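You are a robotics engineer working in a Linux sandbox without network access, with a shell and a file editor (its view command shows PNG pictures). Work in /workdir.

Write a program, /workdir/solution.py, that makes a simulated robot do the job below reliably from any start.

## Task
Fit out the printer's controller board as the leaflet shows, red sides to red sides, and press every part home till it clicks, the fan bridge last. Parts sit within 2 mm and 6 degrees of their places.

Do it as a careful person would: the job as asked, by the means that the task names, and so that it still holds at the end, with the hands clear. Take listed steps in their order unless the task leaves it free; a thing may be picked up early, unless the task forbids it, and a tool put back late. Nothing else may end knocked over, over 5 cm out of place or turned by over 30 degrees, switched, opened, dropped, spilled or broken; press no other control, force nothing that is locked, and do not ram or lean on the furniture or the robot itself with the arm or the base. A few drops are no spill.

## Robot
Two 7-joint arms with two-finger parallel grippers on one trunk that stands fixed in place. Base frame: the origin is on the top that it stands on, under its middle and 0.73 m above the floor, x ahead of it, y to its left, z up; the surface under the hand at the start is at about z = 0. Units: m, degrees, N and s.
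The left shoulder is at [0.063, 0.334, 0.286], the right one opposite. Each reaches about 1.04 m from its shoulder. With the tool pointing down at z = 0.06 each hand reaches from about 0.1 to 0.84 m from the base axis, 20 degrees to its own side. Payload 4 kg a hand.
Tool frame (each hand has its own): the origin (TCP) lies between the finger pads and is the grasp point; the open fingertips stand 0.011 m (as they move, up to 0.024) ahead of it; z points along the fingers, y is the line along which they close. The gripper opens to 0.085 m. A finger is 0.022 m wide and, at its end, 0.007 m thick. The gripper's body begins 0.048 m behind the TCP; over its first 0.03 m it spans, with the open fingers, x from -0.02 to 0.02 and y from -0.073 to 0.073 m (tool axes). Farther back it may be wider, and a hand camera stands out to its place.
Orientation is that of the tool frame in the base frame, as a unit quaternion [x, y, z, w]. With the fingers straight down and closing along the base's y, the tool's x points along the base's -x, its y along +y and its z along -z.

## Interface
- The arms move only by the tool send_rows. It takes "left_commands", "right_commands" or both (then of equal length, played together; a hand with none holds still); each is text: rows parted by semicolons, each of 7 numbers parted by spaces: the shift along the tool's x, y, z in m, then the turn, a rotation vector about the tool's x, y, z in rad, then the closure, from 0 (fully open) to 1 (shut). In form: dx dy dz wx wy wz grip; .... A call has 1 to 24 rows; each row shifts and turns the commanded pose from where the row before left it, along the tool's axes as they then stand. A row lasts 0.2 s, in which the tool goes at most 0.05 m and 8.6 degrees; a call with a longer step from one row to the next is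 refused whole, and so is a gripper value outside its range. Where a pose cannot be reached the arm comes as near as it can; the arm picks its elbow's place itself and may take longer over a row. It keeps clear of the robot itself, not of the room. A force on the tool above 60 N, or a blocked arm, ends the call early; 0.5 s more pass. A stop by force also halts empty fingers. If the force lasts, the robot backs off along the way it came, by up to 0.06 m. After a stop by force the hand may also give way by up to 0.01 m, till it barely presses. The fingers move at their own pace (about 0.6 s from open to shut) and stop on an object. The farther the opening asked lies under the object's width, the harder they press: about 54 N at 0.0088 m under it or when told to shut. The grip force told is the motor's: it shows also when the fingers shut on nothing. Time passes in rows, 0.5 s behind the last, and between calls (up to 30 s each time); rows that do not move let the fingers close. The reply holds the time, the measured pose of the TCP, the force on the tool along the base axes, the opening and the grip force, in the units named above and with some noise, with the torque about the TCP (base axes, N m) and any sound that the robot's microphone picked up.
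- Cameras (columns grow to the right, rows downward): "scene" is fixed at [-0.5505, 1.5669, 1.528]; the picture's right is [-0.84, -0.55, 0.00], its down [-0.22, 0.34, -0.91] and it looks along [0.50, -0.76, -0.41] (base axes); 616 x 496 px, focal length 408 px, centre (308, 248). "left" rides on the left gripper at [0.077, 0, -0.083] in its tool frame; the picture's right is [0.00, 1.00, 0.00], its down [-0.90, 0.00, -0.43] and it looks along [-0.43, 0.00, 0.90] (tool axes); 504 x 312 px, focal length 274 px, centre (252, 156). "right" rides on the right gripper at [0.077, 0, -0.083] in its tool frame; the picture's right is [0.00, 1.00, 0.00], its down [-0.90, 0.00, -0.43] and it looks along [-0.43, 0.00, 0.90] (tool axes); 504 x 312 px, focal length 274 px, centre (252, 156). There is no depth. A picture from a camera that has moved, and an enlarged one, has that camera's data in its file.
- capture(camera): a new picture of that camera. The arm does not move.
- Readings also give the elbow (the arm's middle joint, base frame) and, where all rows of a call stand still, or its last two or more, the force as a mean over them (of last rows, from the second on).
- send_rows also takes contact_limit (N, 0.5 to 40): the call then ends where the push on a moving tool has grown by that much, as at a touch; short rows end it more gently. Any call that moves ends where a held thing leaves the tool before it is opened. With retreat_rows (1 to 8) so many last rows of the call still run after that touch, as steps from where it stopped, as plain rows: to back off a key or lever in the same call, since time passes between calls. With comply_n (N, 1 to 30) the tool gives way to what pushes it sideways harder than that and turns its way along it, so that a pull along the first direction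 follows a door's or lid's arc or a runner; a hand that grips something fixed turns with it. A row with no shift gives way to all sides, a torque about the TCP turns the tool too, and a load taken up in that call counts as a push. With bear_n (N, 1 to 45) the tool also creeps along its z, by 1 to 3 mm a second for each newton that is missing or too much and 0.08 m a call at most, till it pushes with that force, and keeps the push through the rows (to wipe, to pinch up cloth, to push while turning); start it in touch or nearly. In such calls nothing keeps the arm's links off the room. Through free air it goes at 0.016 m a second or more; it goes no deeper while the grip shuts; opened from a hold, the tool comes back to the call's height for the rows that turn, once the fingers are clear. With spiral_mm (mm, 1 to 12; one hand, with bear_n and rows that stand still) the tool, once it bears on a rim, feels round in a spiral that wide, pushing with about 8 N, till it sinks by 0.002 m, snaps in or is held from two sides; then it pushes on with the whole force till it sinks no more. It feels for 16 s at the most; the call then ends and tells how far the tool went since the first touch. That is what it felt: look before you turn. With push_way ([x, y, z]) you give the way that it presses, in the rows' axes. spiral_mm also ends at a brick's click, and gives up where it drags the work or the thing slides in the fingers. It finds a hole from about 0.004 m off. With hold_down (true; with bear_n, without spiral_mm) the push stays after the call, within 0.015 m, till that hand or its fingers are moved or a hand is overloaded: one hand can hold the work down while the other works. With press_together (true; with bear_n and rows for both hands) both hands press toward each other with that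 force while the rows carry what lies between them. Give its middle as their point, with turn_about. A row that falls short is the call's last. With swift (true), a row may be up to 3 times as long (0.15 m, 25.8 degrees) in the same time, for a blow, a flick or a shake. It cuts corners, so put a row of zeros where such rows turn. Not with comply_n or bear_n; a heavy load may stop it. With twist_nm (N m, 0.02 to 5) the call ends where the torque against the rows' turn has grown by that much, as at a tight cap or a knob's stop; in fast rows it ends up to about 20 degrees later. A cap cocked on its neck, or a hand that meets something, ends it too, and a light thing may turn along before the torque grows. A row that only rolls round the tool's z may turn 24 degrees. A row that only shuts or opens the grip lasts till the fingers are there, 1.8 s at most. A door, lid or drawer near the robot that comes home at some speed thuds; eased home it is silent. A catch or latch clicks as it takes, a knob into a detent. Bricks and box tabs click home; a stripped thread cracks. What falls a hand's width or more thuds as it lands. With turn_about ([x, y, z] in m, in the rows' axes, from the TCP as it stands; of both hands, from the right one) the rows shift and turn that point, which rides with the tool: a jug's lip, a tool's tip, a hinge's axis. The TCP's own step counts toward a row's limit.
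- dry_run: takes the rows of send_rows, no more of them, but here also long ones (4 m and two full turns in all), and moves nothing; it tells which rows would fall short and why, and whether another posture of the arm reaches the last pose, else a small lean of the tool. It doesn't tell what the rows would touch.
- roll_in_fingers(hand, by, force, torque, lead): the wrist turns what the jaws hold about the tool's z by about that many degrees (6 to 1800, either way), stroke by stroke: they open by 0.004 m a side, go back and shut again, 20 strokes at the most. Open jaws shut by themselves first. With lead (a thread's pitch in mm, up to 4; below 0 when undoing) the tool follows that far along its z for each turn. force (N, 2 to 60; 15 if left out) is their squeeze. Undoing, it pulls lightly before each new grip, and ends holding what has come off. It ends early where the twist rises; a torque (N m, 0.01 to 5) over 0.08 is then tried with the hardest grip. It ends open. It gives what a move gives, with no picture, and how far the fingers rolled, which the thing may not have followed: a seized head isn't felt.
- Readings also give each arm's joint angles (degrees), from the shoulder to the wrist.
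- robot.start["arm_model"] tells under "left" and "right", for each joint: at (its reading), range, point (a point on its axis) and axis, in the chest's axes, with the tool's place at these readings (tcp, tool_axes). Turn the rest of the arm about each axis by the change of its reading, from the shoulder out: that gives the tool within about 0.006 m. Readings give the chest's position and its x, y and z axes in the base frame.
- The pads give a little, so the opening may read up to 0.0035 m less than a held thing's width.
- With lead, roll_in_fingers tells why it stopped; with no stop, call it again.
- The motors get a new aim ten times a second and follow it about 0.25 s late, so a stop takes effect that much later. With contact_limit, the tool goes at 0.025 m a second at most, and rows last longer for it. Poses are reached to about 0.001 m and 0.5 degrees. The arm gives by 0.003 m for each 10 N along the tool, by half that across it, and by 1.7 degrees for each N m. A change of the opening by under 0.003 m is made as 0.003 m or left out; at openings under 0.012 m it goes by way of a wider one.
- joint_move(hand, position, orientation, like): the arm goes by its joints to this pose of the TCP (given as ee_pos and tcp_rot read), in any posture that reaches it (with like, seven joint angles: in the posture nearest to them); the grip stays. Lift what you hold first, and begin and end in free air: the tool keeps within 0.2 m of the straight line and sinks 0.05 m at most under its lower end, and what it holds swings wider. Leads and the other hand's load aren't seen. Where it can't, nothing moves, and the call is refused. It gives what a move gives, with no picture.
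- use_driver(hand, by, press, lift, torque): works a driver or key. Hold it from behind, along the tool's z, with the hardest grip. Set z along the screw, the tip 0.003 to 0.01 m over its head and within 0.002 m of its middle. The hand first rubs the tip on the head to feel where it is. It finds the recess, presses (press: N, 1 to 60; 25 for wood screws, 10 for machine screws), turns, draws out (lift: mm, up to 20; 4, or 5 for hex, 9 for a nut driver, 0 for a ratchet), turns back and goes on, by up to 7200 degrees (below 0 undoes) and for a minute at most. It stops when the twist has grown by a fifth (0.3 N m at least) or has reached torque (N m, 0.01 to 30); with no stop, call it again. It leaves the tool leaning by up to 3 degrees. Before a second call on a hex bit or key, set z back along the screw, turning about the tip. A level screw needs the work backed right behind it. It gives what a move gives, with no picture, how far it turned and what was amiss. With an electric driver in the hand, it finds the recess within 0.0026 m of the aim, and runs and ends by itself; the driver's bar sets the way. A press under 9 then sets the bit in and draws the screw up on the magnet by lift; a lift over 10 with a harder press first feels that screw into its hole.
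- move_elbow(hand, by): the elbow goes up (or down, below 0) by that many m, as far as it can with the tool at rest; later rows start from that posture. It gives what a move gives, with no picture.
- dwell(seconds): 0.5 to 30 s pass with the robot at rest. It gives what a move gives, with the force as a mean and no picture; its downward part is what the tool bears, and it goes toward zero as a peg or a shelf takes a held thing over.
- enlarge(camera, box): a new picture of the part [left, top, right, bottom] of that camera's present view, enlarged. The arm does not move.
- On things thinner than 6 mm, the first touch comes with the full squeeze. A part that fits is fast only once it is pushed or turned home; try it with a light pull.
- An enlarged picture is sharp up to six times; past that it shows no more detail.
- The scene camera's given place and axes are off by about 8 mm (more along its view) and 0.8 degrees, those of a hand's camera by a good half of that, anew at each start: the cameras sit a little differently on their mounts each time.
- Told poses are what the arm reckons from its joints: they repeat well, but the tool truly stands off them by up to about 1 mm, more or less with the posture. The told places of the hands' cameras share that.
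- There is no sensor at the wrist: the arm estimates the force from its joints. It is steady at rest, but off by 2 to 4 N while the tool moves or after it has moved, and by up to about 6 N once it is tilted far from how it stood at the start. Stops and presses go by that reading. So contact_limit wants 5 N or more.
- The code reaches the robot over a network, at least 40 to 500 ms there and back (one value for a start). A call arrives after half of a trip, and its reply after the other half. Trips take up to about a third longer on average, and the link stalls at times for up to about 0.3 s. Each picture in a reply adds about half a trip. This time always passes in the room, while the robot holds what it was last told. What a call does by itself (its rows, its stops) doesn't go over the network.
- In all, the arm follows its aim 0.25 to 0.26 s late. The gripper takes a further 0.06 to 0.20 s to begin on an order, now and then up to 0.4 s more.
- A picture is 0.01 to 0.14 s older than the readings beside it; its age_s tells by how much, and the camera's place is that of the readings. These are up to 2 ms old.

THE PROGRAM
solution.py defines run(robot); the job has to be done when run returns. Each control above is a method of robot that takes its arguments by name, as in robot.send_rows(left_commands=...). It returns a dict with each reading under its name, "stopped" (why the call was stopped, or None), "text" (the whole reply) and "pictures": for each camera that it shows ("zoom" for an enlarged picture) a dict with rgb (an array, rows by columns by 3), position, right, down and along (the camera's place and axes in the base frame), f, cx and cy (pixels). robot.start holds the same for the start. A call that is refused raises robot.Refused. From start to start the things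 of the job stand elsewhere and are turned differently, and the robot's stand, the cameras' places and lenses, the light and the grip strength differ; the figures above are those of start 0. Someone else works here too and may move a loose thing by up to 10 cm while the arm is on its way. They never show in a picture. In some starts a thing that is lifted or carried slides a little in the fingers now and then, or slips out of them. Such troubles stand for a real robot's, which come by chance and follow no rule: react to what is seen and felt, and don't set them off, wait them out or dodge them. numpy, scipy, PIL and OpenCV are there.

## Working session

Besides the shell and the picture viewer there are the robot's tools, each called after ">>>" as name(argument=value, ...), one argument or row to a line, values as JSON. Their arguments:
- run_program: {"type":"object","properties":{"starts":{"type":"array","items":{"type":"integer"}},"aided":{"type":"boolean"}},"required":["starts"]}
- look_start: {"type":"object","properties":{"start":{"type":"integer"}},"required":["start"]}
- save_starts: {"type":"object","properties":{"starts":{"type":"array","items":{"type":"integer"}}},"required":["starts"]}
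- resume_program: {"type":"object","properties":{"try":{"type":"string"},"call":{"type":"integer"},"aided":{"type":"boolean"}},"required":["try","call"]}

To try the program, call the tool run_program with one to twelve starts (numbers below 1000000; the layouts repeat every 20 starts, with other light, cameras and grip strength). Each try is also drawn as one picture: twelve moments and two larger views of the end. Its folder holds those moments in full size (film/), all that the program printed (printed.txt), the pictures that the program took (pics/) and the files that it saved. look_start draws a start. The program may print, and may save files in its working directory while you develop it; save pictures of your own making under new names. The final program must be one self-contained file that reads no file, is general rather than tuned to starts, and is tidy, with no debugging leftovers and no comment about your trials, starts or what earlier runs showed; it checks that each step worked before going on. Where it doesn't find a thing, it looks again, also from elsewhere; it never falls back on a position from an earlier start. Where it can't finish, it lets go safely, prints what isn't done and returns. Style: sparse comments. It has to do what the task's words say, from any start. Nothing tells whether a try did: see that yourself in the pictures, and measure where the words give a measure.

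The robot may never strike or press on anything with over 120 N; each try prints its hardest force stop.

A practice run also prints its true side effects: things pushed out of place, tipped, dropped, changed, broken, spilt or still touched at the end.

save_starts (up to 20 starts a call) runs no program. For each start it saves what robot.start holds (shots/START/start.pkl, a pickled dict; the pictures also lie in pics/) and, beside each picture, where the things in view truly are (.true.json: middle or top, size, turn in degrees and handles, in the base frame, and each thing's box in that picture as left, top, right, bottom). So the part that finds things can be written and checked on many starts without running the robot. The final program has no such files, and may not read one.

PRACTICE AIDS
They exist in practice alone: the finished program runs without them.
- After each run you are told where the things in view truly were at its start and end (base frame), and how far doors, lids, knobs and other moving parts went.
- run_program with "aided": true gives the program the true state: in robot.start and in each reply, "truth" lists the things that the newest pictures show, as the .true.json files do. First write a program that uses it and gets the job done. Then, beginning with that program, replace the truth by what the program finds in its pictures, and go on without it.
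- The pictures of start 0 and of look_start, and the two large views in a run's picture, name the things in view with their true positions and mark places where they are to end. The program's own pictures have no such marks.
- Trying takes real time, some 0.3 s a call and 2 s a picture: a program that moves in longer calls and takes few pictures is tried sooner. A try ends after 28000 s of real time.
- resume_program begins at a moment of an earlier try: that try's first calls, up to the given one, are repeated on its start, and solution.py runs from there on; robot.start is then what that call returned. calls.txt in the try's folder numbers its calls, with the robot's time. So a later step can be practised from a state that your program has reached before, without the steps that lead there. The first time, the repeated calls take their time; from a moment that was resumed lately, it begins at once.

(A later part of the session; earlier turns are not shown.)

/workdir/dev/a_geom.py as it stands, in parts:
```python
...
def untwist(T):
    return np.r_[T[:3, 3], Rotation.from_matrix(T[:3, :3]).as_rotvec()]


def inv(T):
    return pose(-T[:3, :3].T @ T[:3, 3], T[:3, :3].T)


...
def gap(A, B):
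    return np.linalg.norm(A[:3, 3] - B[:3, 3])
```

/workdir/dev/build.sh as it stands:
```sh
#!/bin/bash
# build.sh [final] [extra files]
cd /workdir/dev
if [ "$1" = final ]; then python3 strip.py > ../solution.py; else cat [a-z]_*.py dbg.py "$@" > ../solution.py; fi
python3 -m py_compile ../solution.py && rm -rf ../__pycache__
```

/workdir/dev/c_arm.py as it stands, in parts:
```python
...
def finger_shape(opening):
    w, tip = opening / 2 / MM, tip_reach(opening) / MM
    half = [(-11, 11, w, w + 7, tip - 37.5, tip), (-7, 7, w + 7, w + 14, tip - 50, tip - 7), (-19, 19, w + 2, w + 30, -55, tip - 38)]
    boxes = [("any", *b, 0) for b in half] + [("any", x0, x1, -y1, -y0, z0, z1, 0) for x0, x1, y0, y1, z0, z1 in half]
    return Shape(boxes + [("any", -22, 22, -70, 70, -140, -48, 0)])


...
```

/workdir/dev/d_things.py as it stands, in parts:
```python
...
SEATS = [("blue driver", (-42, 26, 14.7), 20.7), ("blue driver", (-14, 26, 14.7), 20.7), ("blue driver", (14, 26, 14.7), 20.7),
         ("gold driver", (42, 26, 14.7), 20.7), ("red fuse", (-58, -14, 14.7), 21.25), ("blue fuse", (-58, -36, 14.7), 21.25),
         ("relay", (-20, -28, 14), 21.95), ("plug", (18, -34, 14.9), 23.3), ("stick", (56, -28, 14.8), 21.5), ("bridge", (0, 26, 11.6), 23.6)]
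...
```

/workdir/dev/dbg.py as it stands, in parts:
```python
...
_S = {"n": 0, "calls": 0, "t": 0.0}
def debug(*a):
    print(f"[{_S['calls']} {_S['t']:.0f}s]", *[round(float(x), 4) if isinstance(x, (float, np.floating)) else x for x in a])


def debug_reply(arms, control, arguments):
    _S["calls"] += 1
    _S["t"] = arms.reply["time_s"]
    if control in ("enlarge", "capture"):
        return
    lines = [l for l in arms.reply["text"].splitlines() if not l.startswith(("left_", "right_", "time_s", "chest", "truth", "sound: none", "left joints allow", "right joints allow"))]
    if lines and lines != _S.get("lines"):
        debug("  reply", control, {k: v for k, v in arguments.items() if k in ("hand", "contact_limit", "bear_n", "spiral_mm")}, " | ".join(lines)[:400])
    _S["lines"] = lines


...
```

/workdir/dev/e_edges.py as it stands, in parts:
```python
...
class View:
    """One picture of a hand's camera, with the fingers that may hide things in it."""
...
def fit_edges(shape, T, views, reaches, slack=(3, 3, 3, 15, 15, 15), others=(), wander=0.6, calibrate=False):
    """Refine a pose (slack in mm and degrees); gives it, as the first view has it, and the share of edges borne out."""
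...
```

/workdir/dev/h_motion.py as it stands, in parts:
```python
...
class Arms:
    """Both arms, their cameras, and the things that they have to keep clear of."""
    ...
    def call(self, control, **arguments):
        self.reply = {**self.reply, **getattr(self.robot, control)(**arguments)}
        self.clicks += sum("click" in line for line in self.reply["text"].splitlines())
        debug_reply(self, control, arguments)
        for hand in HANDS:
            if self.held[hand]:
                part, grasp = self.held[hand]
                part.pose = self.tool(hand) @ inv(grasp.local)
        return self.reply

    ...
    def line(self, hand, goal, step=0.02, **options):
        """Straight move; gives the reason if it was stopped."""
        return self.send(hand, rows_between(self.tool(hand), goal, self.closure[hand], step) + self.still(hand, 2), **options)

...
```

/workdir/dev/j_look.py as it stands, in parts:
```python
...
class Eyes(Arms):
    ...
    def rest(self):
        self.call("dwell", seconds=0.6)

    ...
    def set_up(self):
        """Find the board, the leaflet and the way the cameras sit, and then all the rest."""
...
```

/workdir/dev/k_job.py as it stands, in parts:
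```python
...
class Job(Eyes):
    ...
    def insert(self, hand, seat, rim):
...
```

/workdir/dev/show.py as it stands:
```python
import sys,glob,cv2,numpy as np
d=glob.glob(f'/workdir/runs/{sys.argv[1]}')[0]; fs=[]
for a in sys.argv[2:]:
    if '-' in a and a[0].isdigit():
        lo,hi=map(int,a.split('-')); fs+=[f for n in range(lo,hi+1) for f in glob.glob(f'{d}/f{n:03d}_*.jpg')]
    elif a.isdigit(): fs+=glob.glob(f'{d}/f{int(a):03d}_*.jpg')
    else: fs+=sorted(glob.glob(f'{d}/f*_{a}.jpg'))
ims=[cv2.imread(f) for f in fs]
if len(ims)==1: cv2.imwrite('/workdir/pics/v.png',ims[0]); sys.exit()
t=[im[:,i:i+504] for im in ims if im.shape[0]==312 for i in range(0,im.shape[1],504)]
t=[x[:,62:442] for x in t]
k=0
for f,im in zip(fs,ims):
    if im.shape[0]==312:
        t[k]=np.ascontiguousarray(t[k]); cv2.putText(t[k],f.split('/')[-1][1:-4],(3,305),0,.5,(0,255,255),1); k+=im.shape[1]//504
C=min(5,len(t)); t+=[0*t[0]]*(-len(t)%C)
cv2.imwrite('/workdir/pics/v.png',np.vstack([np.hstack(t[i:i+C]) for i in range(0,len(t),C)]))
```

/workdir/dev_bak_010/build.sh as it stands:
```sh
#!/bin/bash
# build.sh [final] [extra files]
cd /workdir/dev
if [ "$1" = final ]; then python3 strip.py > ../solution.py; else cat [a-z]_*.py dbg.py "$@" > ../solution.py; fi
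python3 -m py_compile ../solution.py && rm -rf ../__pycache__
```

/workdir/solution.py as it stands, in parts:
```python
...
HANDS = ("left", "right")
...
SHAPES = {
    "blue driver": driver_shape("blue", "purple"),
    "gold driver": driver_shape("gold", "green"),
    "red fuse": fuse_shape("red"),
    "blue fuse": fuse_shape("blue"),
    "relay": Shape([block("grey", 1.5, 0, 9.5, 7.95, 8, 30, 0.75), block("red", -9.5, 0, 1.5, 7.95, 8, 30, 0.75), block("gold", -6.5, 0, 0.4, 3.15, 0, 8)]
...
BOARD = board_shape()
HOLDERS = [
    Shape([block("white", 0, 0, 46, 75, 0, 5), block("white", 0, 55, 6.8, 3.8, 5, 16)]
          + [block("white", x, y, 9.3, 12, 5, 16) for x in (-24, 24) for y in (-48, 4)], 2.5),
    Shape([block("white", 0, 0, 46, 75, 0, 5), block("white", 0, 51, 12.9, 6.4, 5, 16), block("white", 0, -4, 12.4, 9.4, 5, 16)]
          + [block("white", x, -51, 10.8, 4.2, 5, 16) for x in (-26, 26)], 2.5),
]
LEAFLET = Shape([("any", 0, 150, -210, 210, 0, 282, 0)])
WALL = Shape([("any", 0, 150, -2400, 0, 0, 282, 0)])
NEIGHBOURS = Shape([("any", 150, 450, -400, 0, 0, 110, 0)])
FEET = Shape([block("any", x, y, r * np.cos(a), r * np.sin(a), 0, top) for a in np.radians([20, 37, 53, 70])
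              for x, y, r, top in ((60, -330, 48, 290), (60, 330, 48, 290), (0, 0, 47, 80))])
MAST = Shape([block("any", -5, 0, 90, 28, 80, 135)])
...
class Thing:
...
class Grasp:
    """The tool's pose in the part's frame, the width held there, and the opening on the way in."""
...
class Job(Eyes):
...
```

View /workdir/pics/v.png

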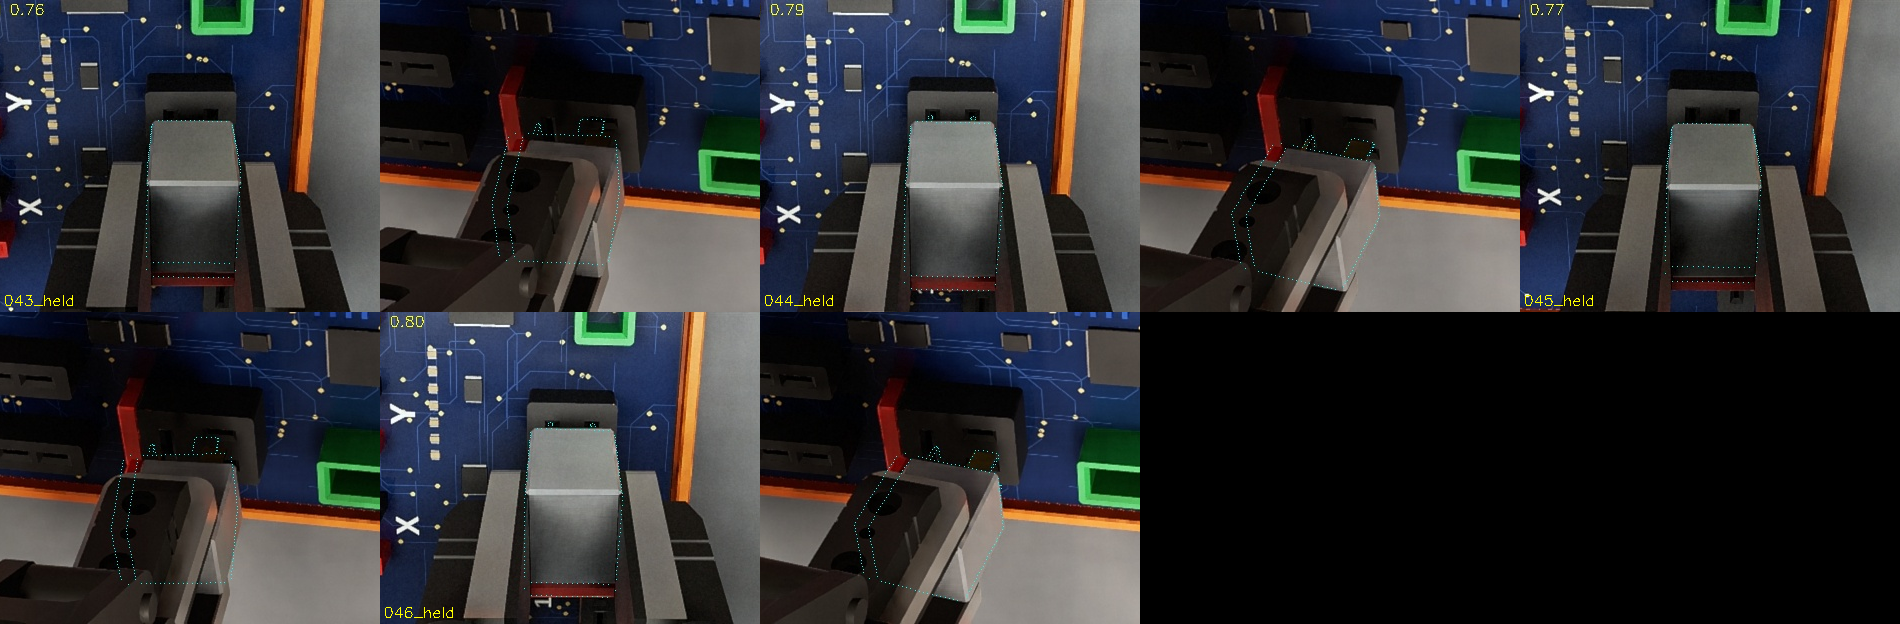

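```bash
cd /workdir && tail -2 runs/016_start4/calls.txt; tail -3 runs/016_start4/printed.txt | cut -c1-100; python3 - <<'E'
s=open('dev/h_motion.py').read()
s=s.replace('''        debug_reply(self, control, arguments)\n''','').replace('''sum("click" in line for line in self.reply["text"].splitlines())''','''sum(line.count("snap") + line.count("click") for line in self.reply["text"].splitlines() if line.startswith("heard"))''')
open('dev/h_motion.py','w').write(s)
s=open('dev/dbg.py').read()
s=s.replace('''"right joints allow"))]''','''"right joints allow", "stops so far"))]''')
s+='''

def _shape_key(shape):
    for k, v in [*SHAPES.items(), ("BOARD", BOARD), ("H0", HOLDERS[0]), ("H1", HOLDERS[1]), ("LEAFLET", LEAFLET), ("WALL", WALL), ("NEIGHBOURS", NEIGHBOURS), ("FEET", FEET), ("MAST", MAST)]:
        if v is shape:
            return k


def _state(job):
    things = [t for t in job.things if _shape_key(t.shape)]
    return dict(things=[(t.name, _shape_key(t.shape), {k: v for k, v in vars(t).items() if k not in ("name", "shape", "views")}) for t in things],
                held={h: v and (things.index(v[0]), vars(v[1])) for h, v in job.held.items() if not v or v[0] in things},
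                mount=job.mount, gain=job.gain, closure=job.closure, reply={k: v for k, v in job.reply.items() if k.startswith(("left_", "right_", "time"))})


def _restore(robot, state):
    shapes = {**SHAPES, "BOARD": BOARD, "H0": HOLDERS[0], "H1": HOLDERS[1], "LEAFLET": LEAFLET, "WALL": WALL, "NEIGHBOURS": NEIGHBOURS, "FEET": FEET, "MAST": MAST}
    robot.start["pictures"] = {h: {"rgb": np.full((4, 4, 3), 128.0)} for h in HANDS}
    job = Job(robot)
    job.mount.update(state["mount"])
    job.gain, job.closure = state["gain"], state["closure"]
    job.reply = {**state["reply"], **job.reply}
    for name, key, more in state["things"]:
        job.things.append(Thing(name, shapes[key], None))
        vars(job.things[-1]).update(more)
    job.board = next(t for t in job.things if t.name == "board")
    for h, v in state["held"].items():
        if v:
            g = Grasp(None, None, None)
            vars(g).update(v[1])
            job.held[h] = job.things[v[0]], g
    return job


_call = Arms.call


def _logged_call(self, control, **arguments):
    if not getattr(self.robot, "offline", False):
        with open("states.pkl", "ab") as f:
            _pickle.dump((_S["calls"], _state(self)), f)
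    reply = _call(self, control, **arguments)
    debug_reply(self, control, arguments)
    return reply


Arms.call = _logged_call
'''
open('dev/dbg.py','w').write(s)
E
cat > dev/st.py <<'E'
"""offline: load(run, call) -> (namespace, job);  cli: st.py RUN CALL probe.py -> solution.py"""
import sys, glob, pickle, base64
def source():
    return "".join(open(f).read() for f in sorted(glob.glob('/workdir/dev/[a-z]_*.py')) + ['/workdir/dev/dbg.py'])
def state(run, call):
    found = None
    with open(f'/workdir/runs/{run}/states.pkl', 'rb') as f:
        while True:
            try: n, s = pickle.load(f)
            except EOFError: return found
            if n <= call: found = s
class Fake:
    offline = True
    start = {}
    class Refused(Exception): pass
def lib():
    import types
    m = types.ModuleType('sol'); open('/tmp/sol_src.py','w').write(source()); exec(compile(source(), '/tmp/sol_src.py', 'exec'), m.__dict__); return m
def load(run, call, m=None):
    m = m or lib()
    return m, m._restore(Fake(), state(run, call))
if __name__ == '__main__':
    run, call, probe = sys.argv[1], int(sys.argv[2]), sys.argv[3]
    s = base64.b64encode(pickle.dumps(state(run, call))).decode()
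    open('/workdir/solution.py', 'w').write(source() + open(probe).read() + f'''

def run(robot):
    import base64
    _S["calls"] = {call}
    probe(_restore(robot, _pickle.loads(base64.b64decode("{s}"))))
''')
E
python3 dev/show.py 016_start4 56 58 59 60 | head; ls runs/016_start4/film | head -20
```

```text
731 1338.4 s send_rows
732 1340.5 s send_rows
[729 1334s] press 33 [ 0.263 -0.112 -0.257  0.004  0.107  0.169] [-5.2, -10.1, 33.2] 0
[730 1336s] press 45 [ 0.263 -0.112 -0.257  0.004  0.107  0.169] [-6.6, -12.7, 43.2] 0
TROUBLE the right hand fell short
00_0s.png
01_46s.png
02_78s.png
03_158s.png
04_248s.png
05_355s.png
06_440s.png
07_604s.png
08_835s.png
09_1089s.png
10_1209s.png
11_1341s.png
```

View /workdir/pics/v.png

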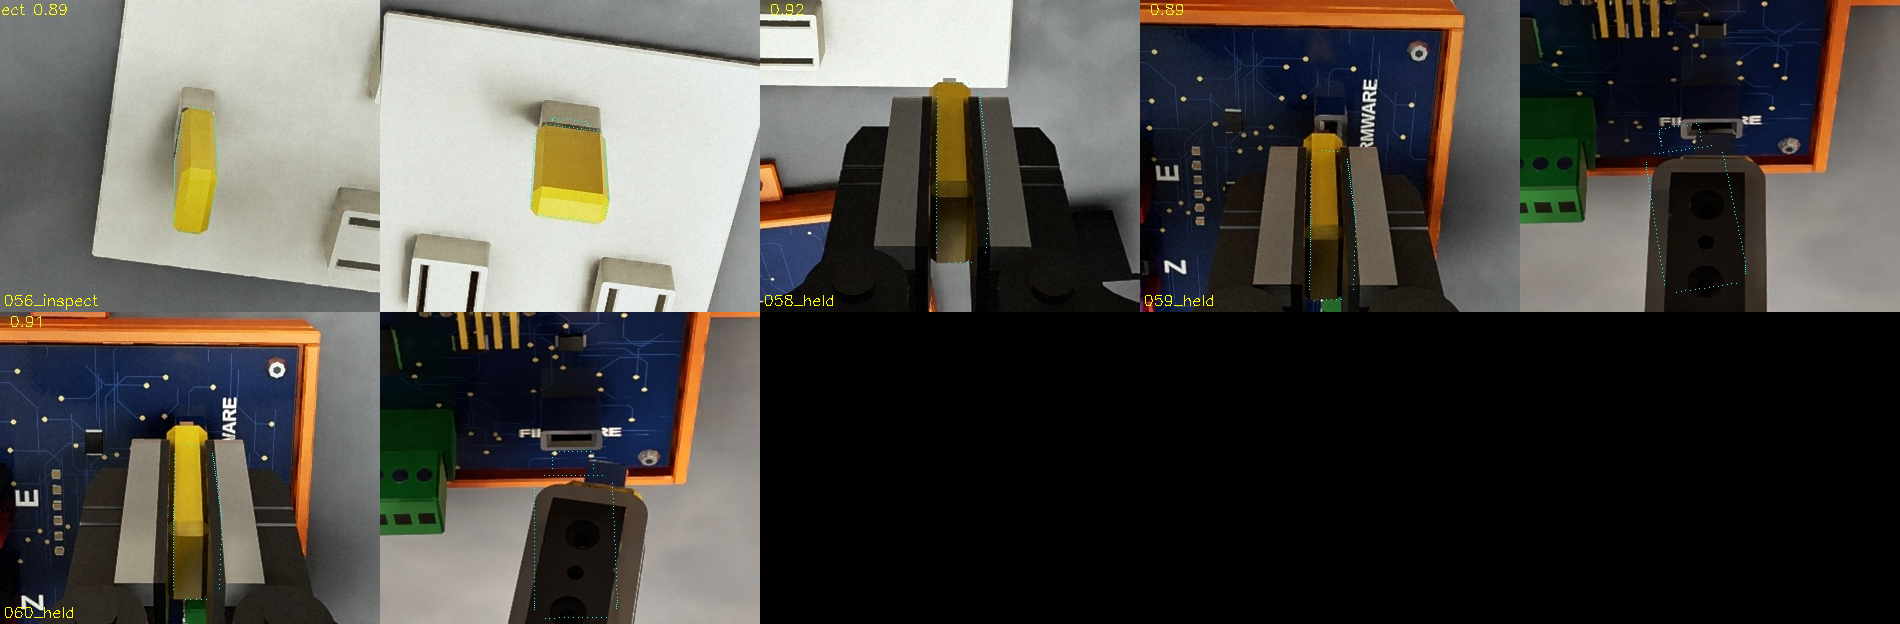

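```bash
cd /workdir && cat > dev/held.py <<'E'
import sys, pickle, glob, cv2, numpy as np
sys.path.insert(0,'/workdir/dev'); import st
m = st.lib()
def views_of(f):
    name, prior, T, vs = pickle.load(open(f,'rb'))
    out=[]
    for hand, png, fo, centre, P, fingers, gain in vs:
        v = m.View.__new__(m.View)
        v.hand, v.mounts, v.rgb, v.f, v.centre, v.told, v.gain, v.nudge = hand, {hand: np.eye(4)}, cv2.imdecode(png,1), fo, centre, P, gain, np.zeros(6)
        v.size = np.array(v.rgb.shape[1::-1]); v.fingers=[(m.finger_shape(o), Pp) for o,Pp in fingers]
        v.smooth = cv2.GaussianBlur(np.sqrt(v.rgb.astype(np.float32) / 255), (0, 0), 0.9)
        out.append(v)
    return name, prior, T, out
if __name__=='__main__':
  for f in sorted(glob.glob(f'/workdir/runs/{sys.argv[1]}/f*_held.jpg')):
    name, prior, T, views = views_of(f.replace('_held.jpg','.pkl'))
    sh=m.SHAPES[name]
    tool=min(views[0].fingers,key=lambda f:m.gap(f[1],prior))[1]
    closing=np.abs((m.inv(prior)@tool)[:3,1])
    A,sa=m.fit_edges(sh,prior,views,m.REACHES,np.r_[1.5-0.7*closing,1+2*closing],wander=0.3)
    B,sb=m.fit_edges(sh,T,views,(0.4,0.3),np.r_[1.5-0.7*closing,1+2*closing],wander=0.3)
    k=np.repeat([1000,57.3],3)
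    print(f[-12:-9],name[:8].ljust(8),len(views),'%.2f'%sa,(m.untwist(m.inv(prior)@A)*k).round(1),' old %.2f'%sb,(m.untwist(m.inv(prior)@T)*k).round(1))
E
python3 dev/held.py 016_start4; python3 dev/held.py 016_start0
```

```text
004 blue dri 1 0.85 [-0.4  0.2 -0.1  0.1 -0.2  0. ]  old 0.86 [-0.3  0.2  0.   0.1 -0.2  0. ]
005 blue dri 2 0.83 [-0.7 -0.1 -0.3  0.1  0.2 -0. ]  old 0.80 [-0.7 -0.1 -0.1  0.1  0.3  0. ]
006 blue dri 2 0.81 [-0.7  0.4 -0.4 -0.3  0.3 -0. ]  old 0.55 [-0.6  0.4 -0.1 -0.3  0.5 -0. ]
007 blue dri 2 0.83 [ 0.7 -0.1 -0.3 -0.7 -0.4  0.1]  old 0.68 [ 1.9 -0.3 -1.1 -1.4 -7.3  1.2]
008 blue dri 2 0.67 [-0.5  0.1 -0.   0.   0.3  0.1]  old 0.74 [-1.7  0.2  0.4  0.3  5.8  0.1]
009 blue dri 2 0.81 [ 0.3  0.1  0.7 -0.3  1.2 -0.3]  old 0.80 [ 0.4  0.1  0.7 -0.4  0.9 -0.1]
010 blue dri 2 0.80 [ 0.1 -0.1 -0.1  0.1  0.5 -0.1]  old 0.80 [ 0.3 -0.2  0.1 -0.1  0.5  0.3]
013 blue dri 1 0.78 [-0.1 -0.6 -0.4  0.2  0.5 -0.2]  old 0.78 [-0.2 -1.2 -0.8 -0.2  0.7 -0.4]
014 blue dri 2 0.79 [ 0.3  0.4  0.6 -0.4 -0.1  0. ]  old 0.67 [ 0.3 -0.1  0.2 -0.5 -0.3  0.1]
015 blue dri 2 0.79 [-0.1  0.4  0.4  0.1  0.2 -0. ]  old 0.75 [-0.   0.1  0.2  0.3  0.1  0.2]
016 blue dri 2 0.80 [-0.1  0.4  0.2 -0.3  0.  -0.2]  old 0.79 [-0.1  0.6  0.3 -0.2  0.  -0.2]
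017 blue dri 2 0.80 [ 0.  -0.1 -0.  -0.2  0.1  0.1]  old 0.79 [ 0.1 -0.1 -0.1  0.4  0.1  0.3]
020 blue dri 1 0.68 [-0.1  0.3 -0.7  0.1  0.2  0.1]  old 0.61 [-0.2 -0.5  0.6 -4.5  0.6  0.1]
021 blue dri 2 0.78 [ 0.1  0.6 -1.4  4.  -0.3 -0.2]  old 0.75 [ 0.2  1.  -1.2  5.1 -0.4 -0.1]
022 blue dri 2 0.81 [ 0.1 -0.4 -0.4 -0.4  0.1  0.2]  old 0.70 [ 0.1 -0.7 -1.2  0.5  0.1  0.2]
023 blue dri 2 0.82 [-0.1  0.4  0.7 -0.7  0.1 -0.2]  old 0.81 [-0.1  0.4  0.4  0.1  0.1 -0.3]
024 blue dri 2 0.77 [-0.1  0.1  0.4 -0.8 -0.   0.3]  old 0.76 [-0.1  0.2  0.2  0.  -0.1  0.3]
027 gold dri 1 0.85 [ 0.1 -0.3  1.   0.2 -0.4 -0.3]  old 0.85 [ 0.1 -0.3  1.3  1.  -0.4 -0.3]
028 gold dri 2 0.86 [-0.5  0.5  0.  -0.8  0.3 -0. ]  old 0.84 [-0.6  0.5  0.2 -0.9  0.4 -0.1]
029 gold dri 2 0.81 [ 0.4  0.3 -0.8 -0.3  0.6 -0. ]  old 0.82 [ 0.5  0.3 -1.  -1.4  0.8 -0.4]
030 gold dri 2 0.76 [-0.2 -0.4  0.5 -0.1 -0.4 -0. ]  old 0.69 [ 0.4 -0.5 -0.5 -0.3 -0.  -0.3]
031 gold dri 2 0.70 [-0.2 -0.2  0.8  0.1 -0.3 -0.5]  old 0.69 [-0.2 -0.2  0.4  0.   0.4 -0.5]
032 gold dri 2 0.77 [-0.4  0.2  0.6 -0.  -1.   0.2]  old 0.69 [ 0.   0.1 -0.2 -0.  -0.7  0. ]
033 gold dri 2 0.73 [-0.6  0.   0.9 -0.  -0.2  0.3]  old 0.72 [-0.   0.2  0.1  2.7 -0.1  1.3]
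040 relay    1 0.72 [-0.  -1.2  0.4 -0.2 -0.2 -0. ]  old 0.73 [-0.1 -2.   1.1 -0.7 -0.6 -0.7]
041 relay    2 0.72 [ 0.2  0.7 -0.3  0.8  0.6  0. ]  old 0.63 [ 0.4  0.6 -0.8  0.5 -0.6  0.9]
042 relay    2 0.79 [ 0.3  0.1  0.1  0.2  1.2 -0.1]  old 0.78 [0.3 0.2 0.3 1.3 1.6 0.2]
043 relay    2 0.76 [ 0.6  0.3 -0.  -0.4 -1.1 -0.1]  old 0.50 [-2.1  0.3 -2.5 -0.9  5.8 -1.2]
044 relay    2 0.72 [ 1.5  0.1  2.5 -0.3 -4.9 -0.3]  old 0.69 [ 2.4  0.2  2.1 -0.1 -8.3 -0.7]
045 relay    2 0.75 [-0.2 -0.3  0.8 -0.1  1.9  0.1]  old 0.50 [-2.8 -0.5 -1.1 -0.3  9.   0.5]
046 relay    2 0.72 [ 1.6  0.   2.1 -0.1 -5.2 -0.2]  old 0.69 [ 2.7  0.2  1.8  0.3 -9.2 -0.4]
049 plug     1 0.92 [ 0.3  0.4 -0.1  0.4 -0.1  0. ]  old 0.92 [ 0.3  0.5 -0.2  0.6 -0.3 -0.1]
050 plug     2 0.83 [ 0.1  0.2  0.2 -0.   0.3  0.3]  old 0.79 [ 0.1  0.2  0.3 -0.2  0.3  0.5]
051 plug     2 0.81 [-0.5  0.3 -0.3 -0.6 -0.2 -0.4]  old 0.82 [-0.5  0.2 -0.4 -0.9 -0.3 -0.5]
052 plug     2 0.79 [ 0.7  0.1  0.  -0.3  0.3 -0.2]  old 0.80 [ 0.7  0.   0.1 -0.8  0.4  0.1]
053 plug     2 0.79 [-0.1 -0.2  0.3  0.3  0.1 -0.1]  old 0.79 [-0.  -0.1  0.3  0.4 -0.1 -0.2]
054 plug     2 0.81 [-0.2  0.3 -0.1 -0.1  0.3  0. ]  old 0.81 [-0.1  0.3  0.  -0.1  0.3  0.1]
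055 plug     2 0.79 [-0.  -0.1 -0.2  0.1 -0.2  0. ]  old 0.79 [ 0.1 -0.1 -0.   0.1 -0.4  0. ]
058 stick    1 0.88 [ 0.3 -0.4 -0.1  0.5  0.5 -0.2]  old 0.92 [ 0.8 -1.3  1.3  0.6  2.1 -1.1]
059 stick    2 0.86 [ 0.5  0.3 -0.7 -0.1 -1.2 -0. ]  old 0.57 [-7.   0.2 -3.2 -0.3  8.   0.5]
060 stick    2 0.72 [ 0.3  0.   0.3  0.1  0.3 -0. ]  old 0.70 [ 0.2  0.  -0.1  0.2  0.1 -0.3]
063 bridge   1 0.66 [-0.2 -0.  -1.1  0.3  0.2 -0.1]  old 0.66 [-0.2 -0.  -1.1  0.3  0.2 -0.1]
064 bridge   2 0.70 [ 0.2 -0.   0.5 -0.2 -0.3  0. ]  old 0.70 [ 0.2 -0.   0.5 -0.2 -0.3  0. ]
065 bridge   2 0.70 [ 0.2  0.3 -0.   0.   0.1 -0.1]  old 0.70 [ 0.2  0.3 -0.   0.   0.1 -0.1]
066 bridge   2 0.70 [-0.1  0.1  0.1 -0.  -0.   0.1]  old 0.70 [-0.1  0.1  0.1 -0.  -0.   0.1]
067 bridge   2 0.70 [ 0.2 -0.1 -0.2 -0.1 -0.1  0. ]  old 0.70 [ 0.2 -0.1 -0.2 -0.1 -0.1  0. ]
004 blue dri 1 0.81 [ 0.9 -0.2  0.8  0.2  0.2  0.2]  old 0.81 [ 1.1 -0.2  1.1  0.2  0.2  0.2]
005 blue dri 2 0.63 [-0.5 -0.  -0.3 -0.   1.1 -0.1]  old 0.79 [-0.7 -0.  -0.6 -0.1 -0.5  0. ]
006 blue dri 2 0.79 [ 0.5 -0.2 -0.2 -0.7 -0.1 -0.2]  old 0.79 [ 0.5 -0.2 -0.1 -1.1 -0.1 -0.2]
007 blue dri 2 0.75 [ 0.2  0.2  0.  -0.   0.5  0. ]  old 0.73 [ 0.3  0.   0.  -0.9  0.1 -1.2]
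008 blue dri 2 0.74 [0.1 0.2 0.1 0.6 0.6 0.7]  old 0.74 [ 0.1  0.   0.2 -0.1  0.4 -0. ]
009 blue dri 2 0.74 [ 0.1  0.2 -0.1  0.7 -0.2  0.8]  old 0.73 [ 0.2  0.1 -0.4  0.2 -0.2  0.2]
010 blue dri 2 0.74 [-0.4  0.1  0.4  0.5  0.2  0.5]  old 0.72 [-0.4 -0.   0.3 -0.   0.1 -0. ]
013 blue dri 1 0.78 [ 0.5  0.7 -0.6 -1.1  0.2  0. ]  old 0.79 [ 0.5  1.  -1.2 -1.2  0.2  0. ]
014 blue dri 2 0.75 [-0.4  0.2  0.4  1.3 -0.1 -0.1]  old 0.73 [-0.3  0.5  0.1  1.7 -0.3 -0.2]
015 blue dri 2 0.71 [ 0.1 -0.3  0.3  0.2  0.2  0.3]  old 0.67 [ 0.1 -0.6  1.   0.7  0.2  0.6]
016 blue dri 2 0.65 [ 0.   0.4 -0.5 -0.9 -0.1 -0.1]  old 0.58 [ 0.4  0.7  0.6  2.6 -1.3  0.1]
017 blue dri 2 0.57 [-0.1  0.7 -0.   2.3  0.1 -0.5]  old 0.58 [-0.2  2.1  1.2 11.2  0.5 -1.1]
020 blue dri 1 0.79 [ 0.3  0.2 -0.6 -0.9  0.  -0.1]  old 0.79 [ 0.3  0.1 -0.8 -1.4 -0.  -0.1]
021 blue dri 2 0.71 [ 0.   0.7  0.6  1.8 -0.5  0.1]  old 0.66 [ 0.2  0.   1.  -0.8 -1.1 -0.5]
022 blue dri 2 0.72 [ 0.2  0.4 -0.2  1.7 -0.1  0.4]  old 0.70 [ 0.4 -0.3  0.1 -0.5 -0.8  0.3]
023 blue dri 2 0.69 [-0.3  0.6 -0.3  2.   0.2  0.2]  old 0.58 [ 0.1 -0.8  0.7 -0.6 -0.8 -0. ]
024 blue dri 2 0.61 [-0.3 -0.2  0.3 -0.1  0.6 -0.1]  old 0.59 [-0.3  0.4 -0.3  0.5  0.6  0.1]
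028 red fuse 1 0.90 [ 0.  -0.5  0.5  0.3  0.2  0. ]  old 0.90 [ 0.  -0.5  0.5  0.3  0.5 -0.1]
029 red fuse 2 0.77 [-0.5  0.   0.1 -0.1 -0.4 -0.1]  old 0.80 [-0.5 -0.1 -0.7 -0.5 -1.2 -0.1]
030 red fuse 2 0.78 [ 0.7 -0.  -0.6 -0.6  0.2 -0.2]  old 0.66 [ 0.7 -0.  -0.9 -0.7  0.5 -0.3]
031 red fuse 2 0.76 [-0.  -0.3  0.2 -0.4  0.4  0.6]  old 0.81 [-0.3  0.  -0.1 -1.1  1.8  3.8]
032 red fuse 2 0.74 [ 0.2 -0.3  0.  -0.2 -0.2 -0. ]  old 0.44 [ 0.5 -0.2 -1.2  5.5  5.4 -4.9]
033 red fuse 2 0.66 [-0.5  0.2  1.2 -0.2 -4.8  0.2]  old 0.81 [-0.3 -0.1  1.4 -5.6 -6.7  2.3]
034 red fuse 2 0.74 [ 0.  -0.  -0.1  0.   0.1  0.2]  old 0.56 [ 0.1  0.1 -1.   4.5  3.4 -2.6]
038 relay    1 0.79 [ 0.4  0.2  0.3 -0.5 -0.3  0. ]  old 0.80 [ 0.4  0.1  0.4 -0.6 -0.6 -0.1]
039 relay    2 0.79 [-0.5  0.5 -0.5  0.4 -0.3  0. ]  old 0.79 [-0.5  0.6 -0.6  0.6 -0.2  0.2]
040 relay    2 0.81 [-0.8  0.1  0.2 -0.3 -0.3  0.1]  old 0.81 [-0.8  0.1  0.1 -0.5 -0.2  0.4]
```

```bash
cd /workdir && python3 - <<'E'
import cv2,numpy as np,glob
ims=[cv2.imread(glob.glob(f'runs/{r}/f{n:03d}_*.jpg')[0]) for r,n in (('016_start4',15),('016_start4',16),('016_start0',23),('016_start0',24),('016_start0',16),('016_start0',34))]
cv2.imwrite('pics/v.png',np.vstack([np.hstack(ims[i:i+2]) for i in (0,2,4)]))
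E
```

```text
(no output)
```

View /workdir/pics/v.png

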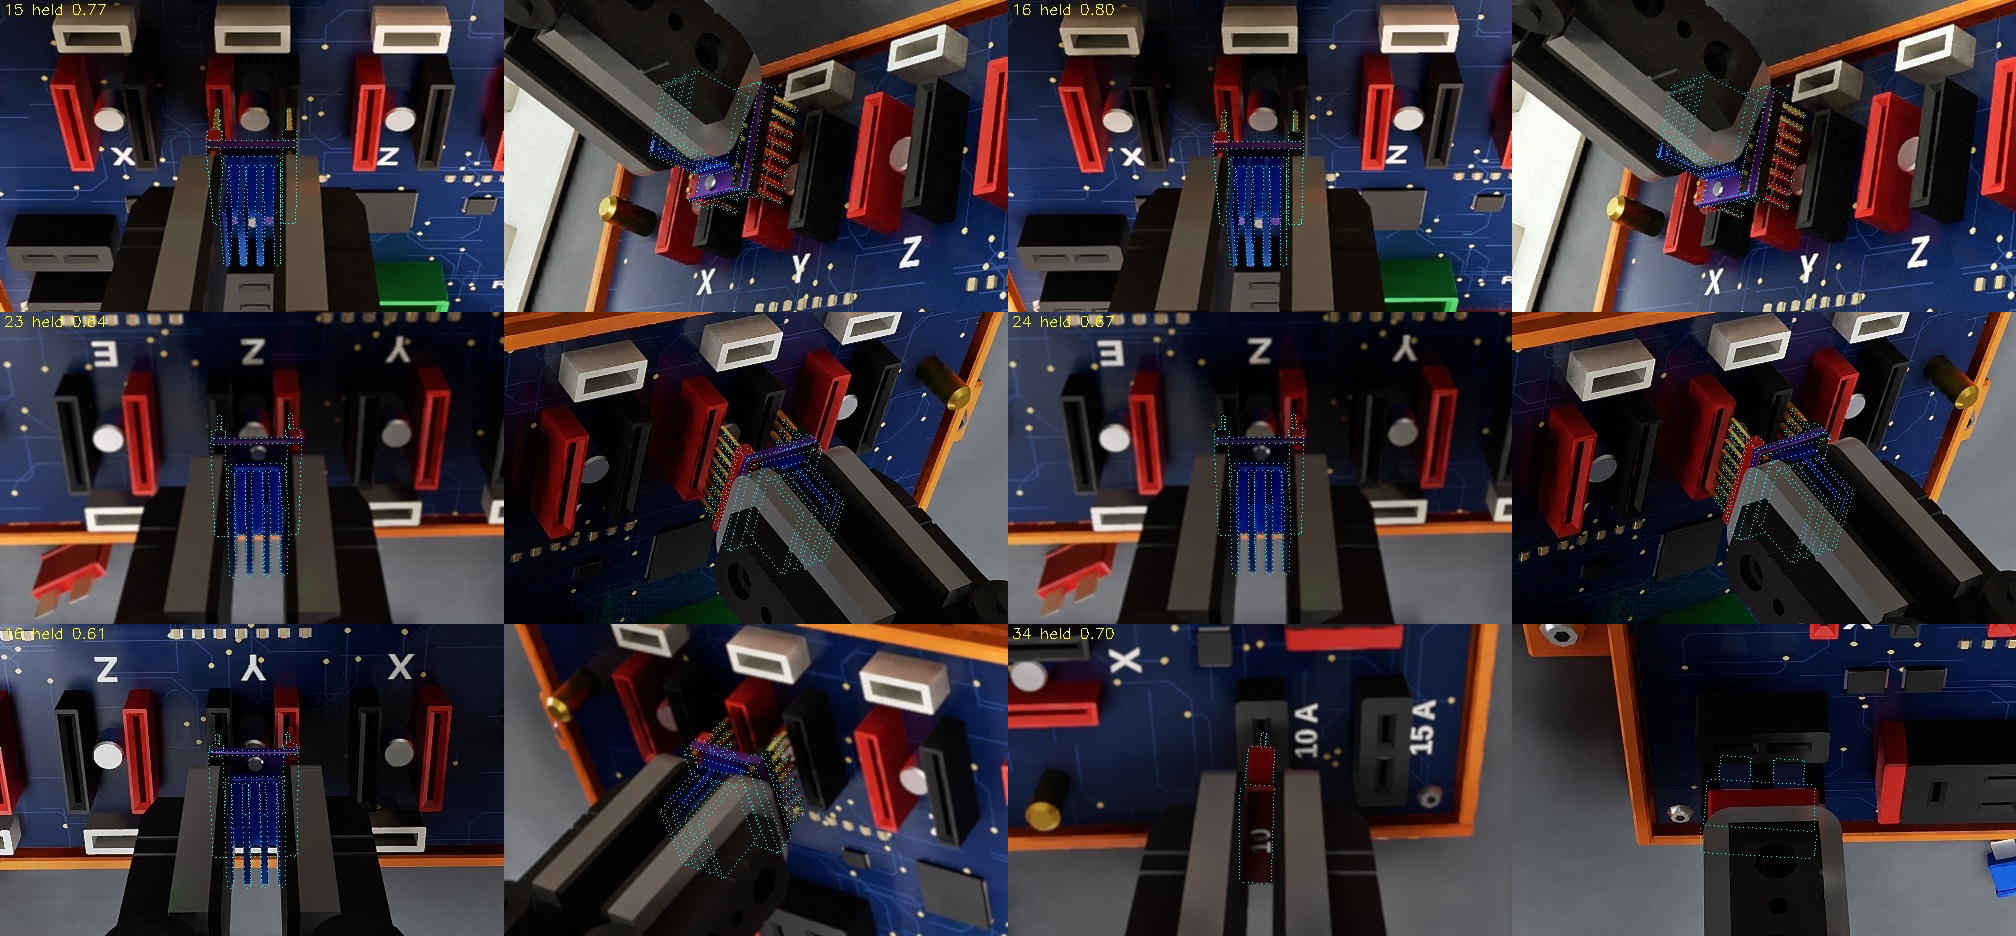

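```bash
cd /workdir && python3 - <<'E'
s=open('dev/dbg.py').read()
s=s.replace('''    print(f"[{_S['calls']} {_S['t']:.0f}s]", *[round(float(x), 4) if isinstance(x, (float, np.floating)) else x for x in a])''',
'''    with open("log.txt", "a") if not _S.get("echo") else open("/dev/stdout", "w") as f:
        print(f"[{_S['calls']} {_S['t']:.0f}s]", *[round(float(x), 4) if isinstance(x, (float, np.floating)) else x for x in a], file=f)''')
open('dev/dbg.py','w').write(s)
E
cat > probes/survey.py <<'E'

def run(robot):
    job = Job(robot)
    job.set_up()
    job.rest()
    print(len([t for t in job.things if t.loose]), sorted(t.name[:6] for t in job.things if t.loose) == sorted(s[0][:6] for s in SEATS))
E
dev/build.sh ../probes/survey.py
```

```text
(no output)
```

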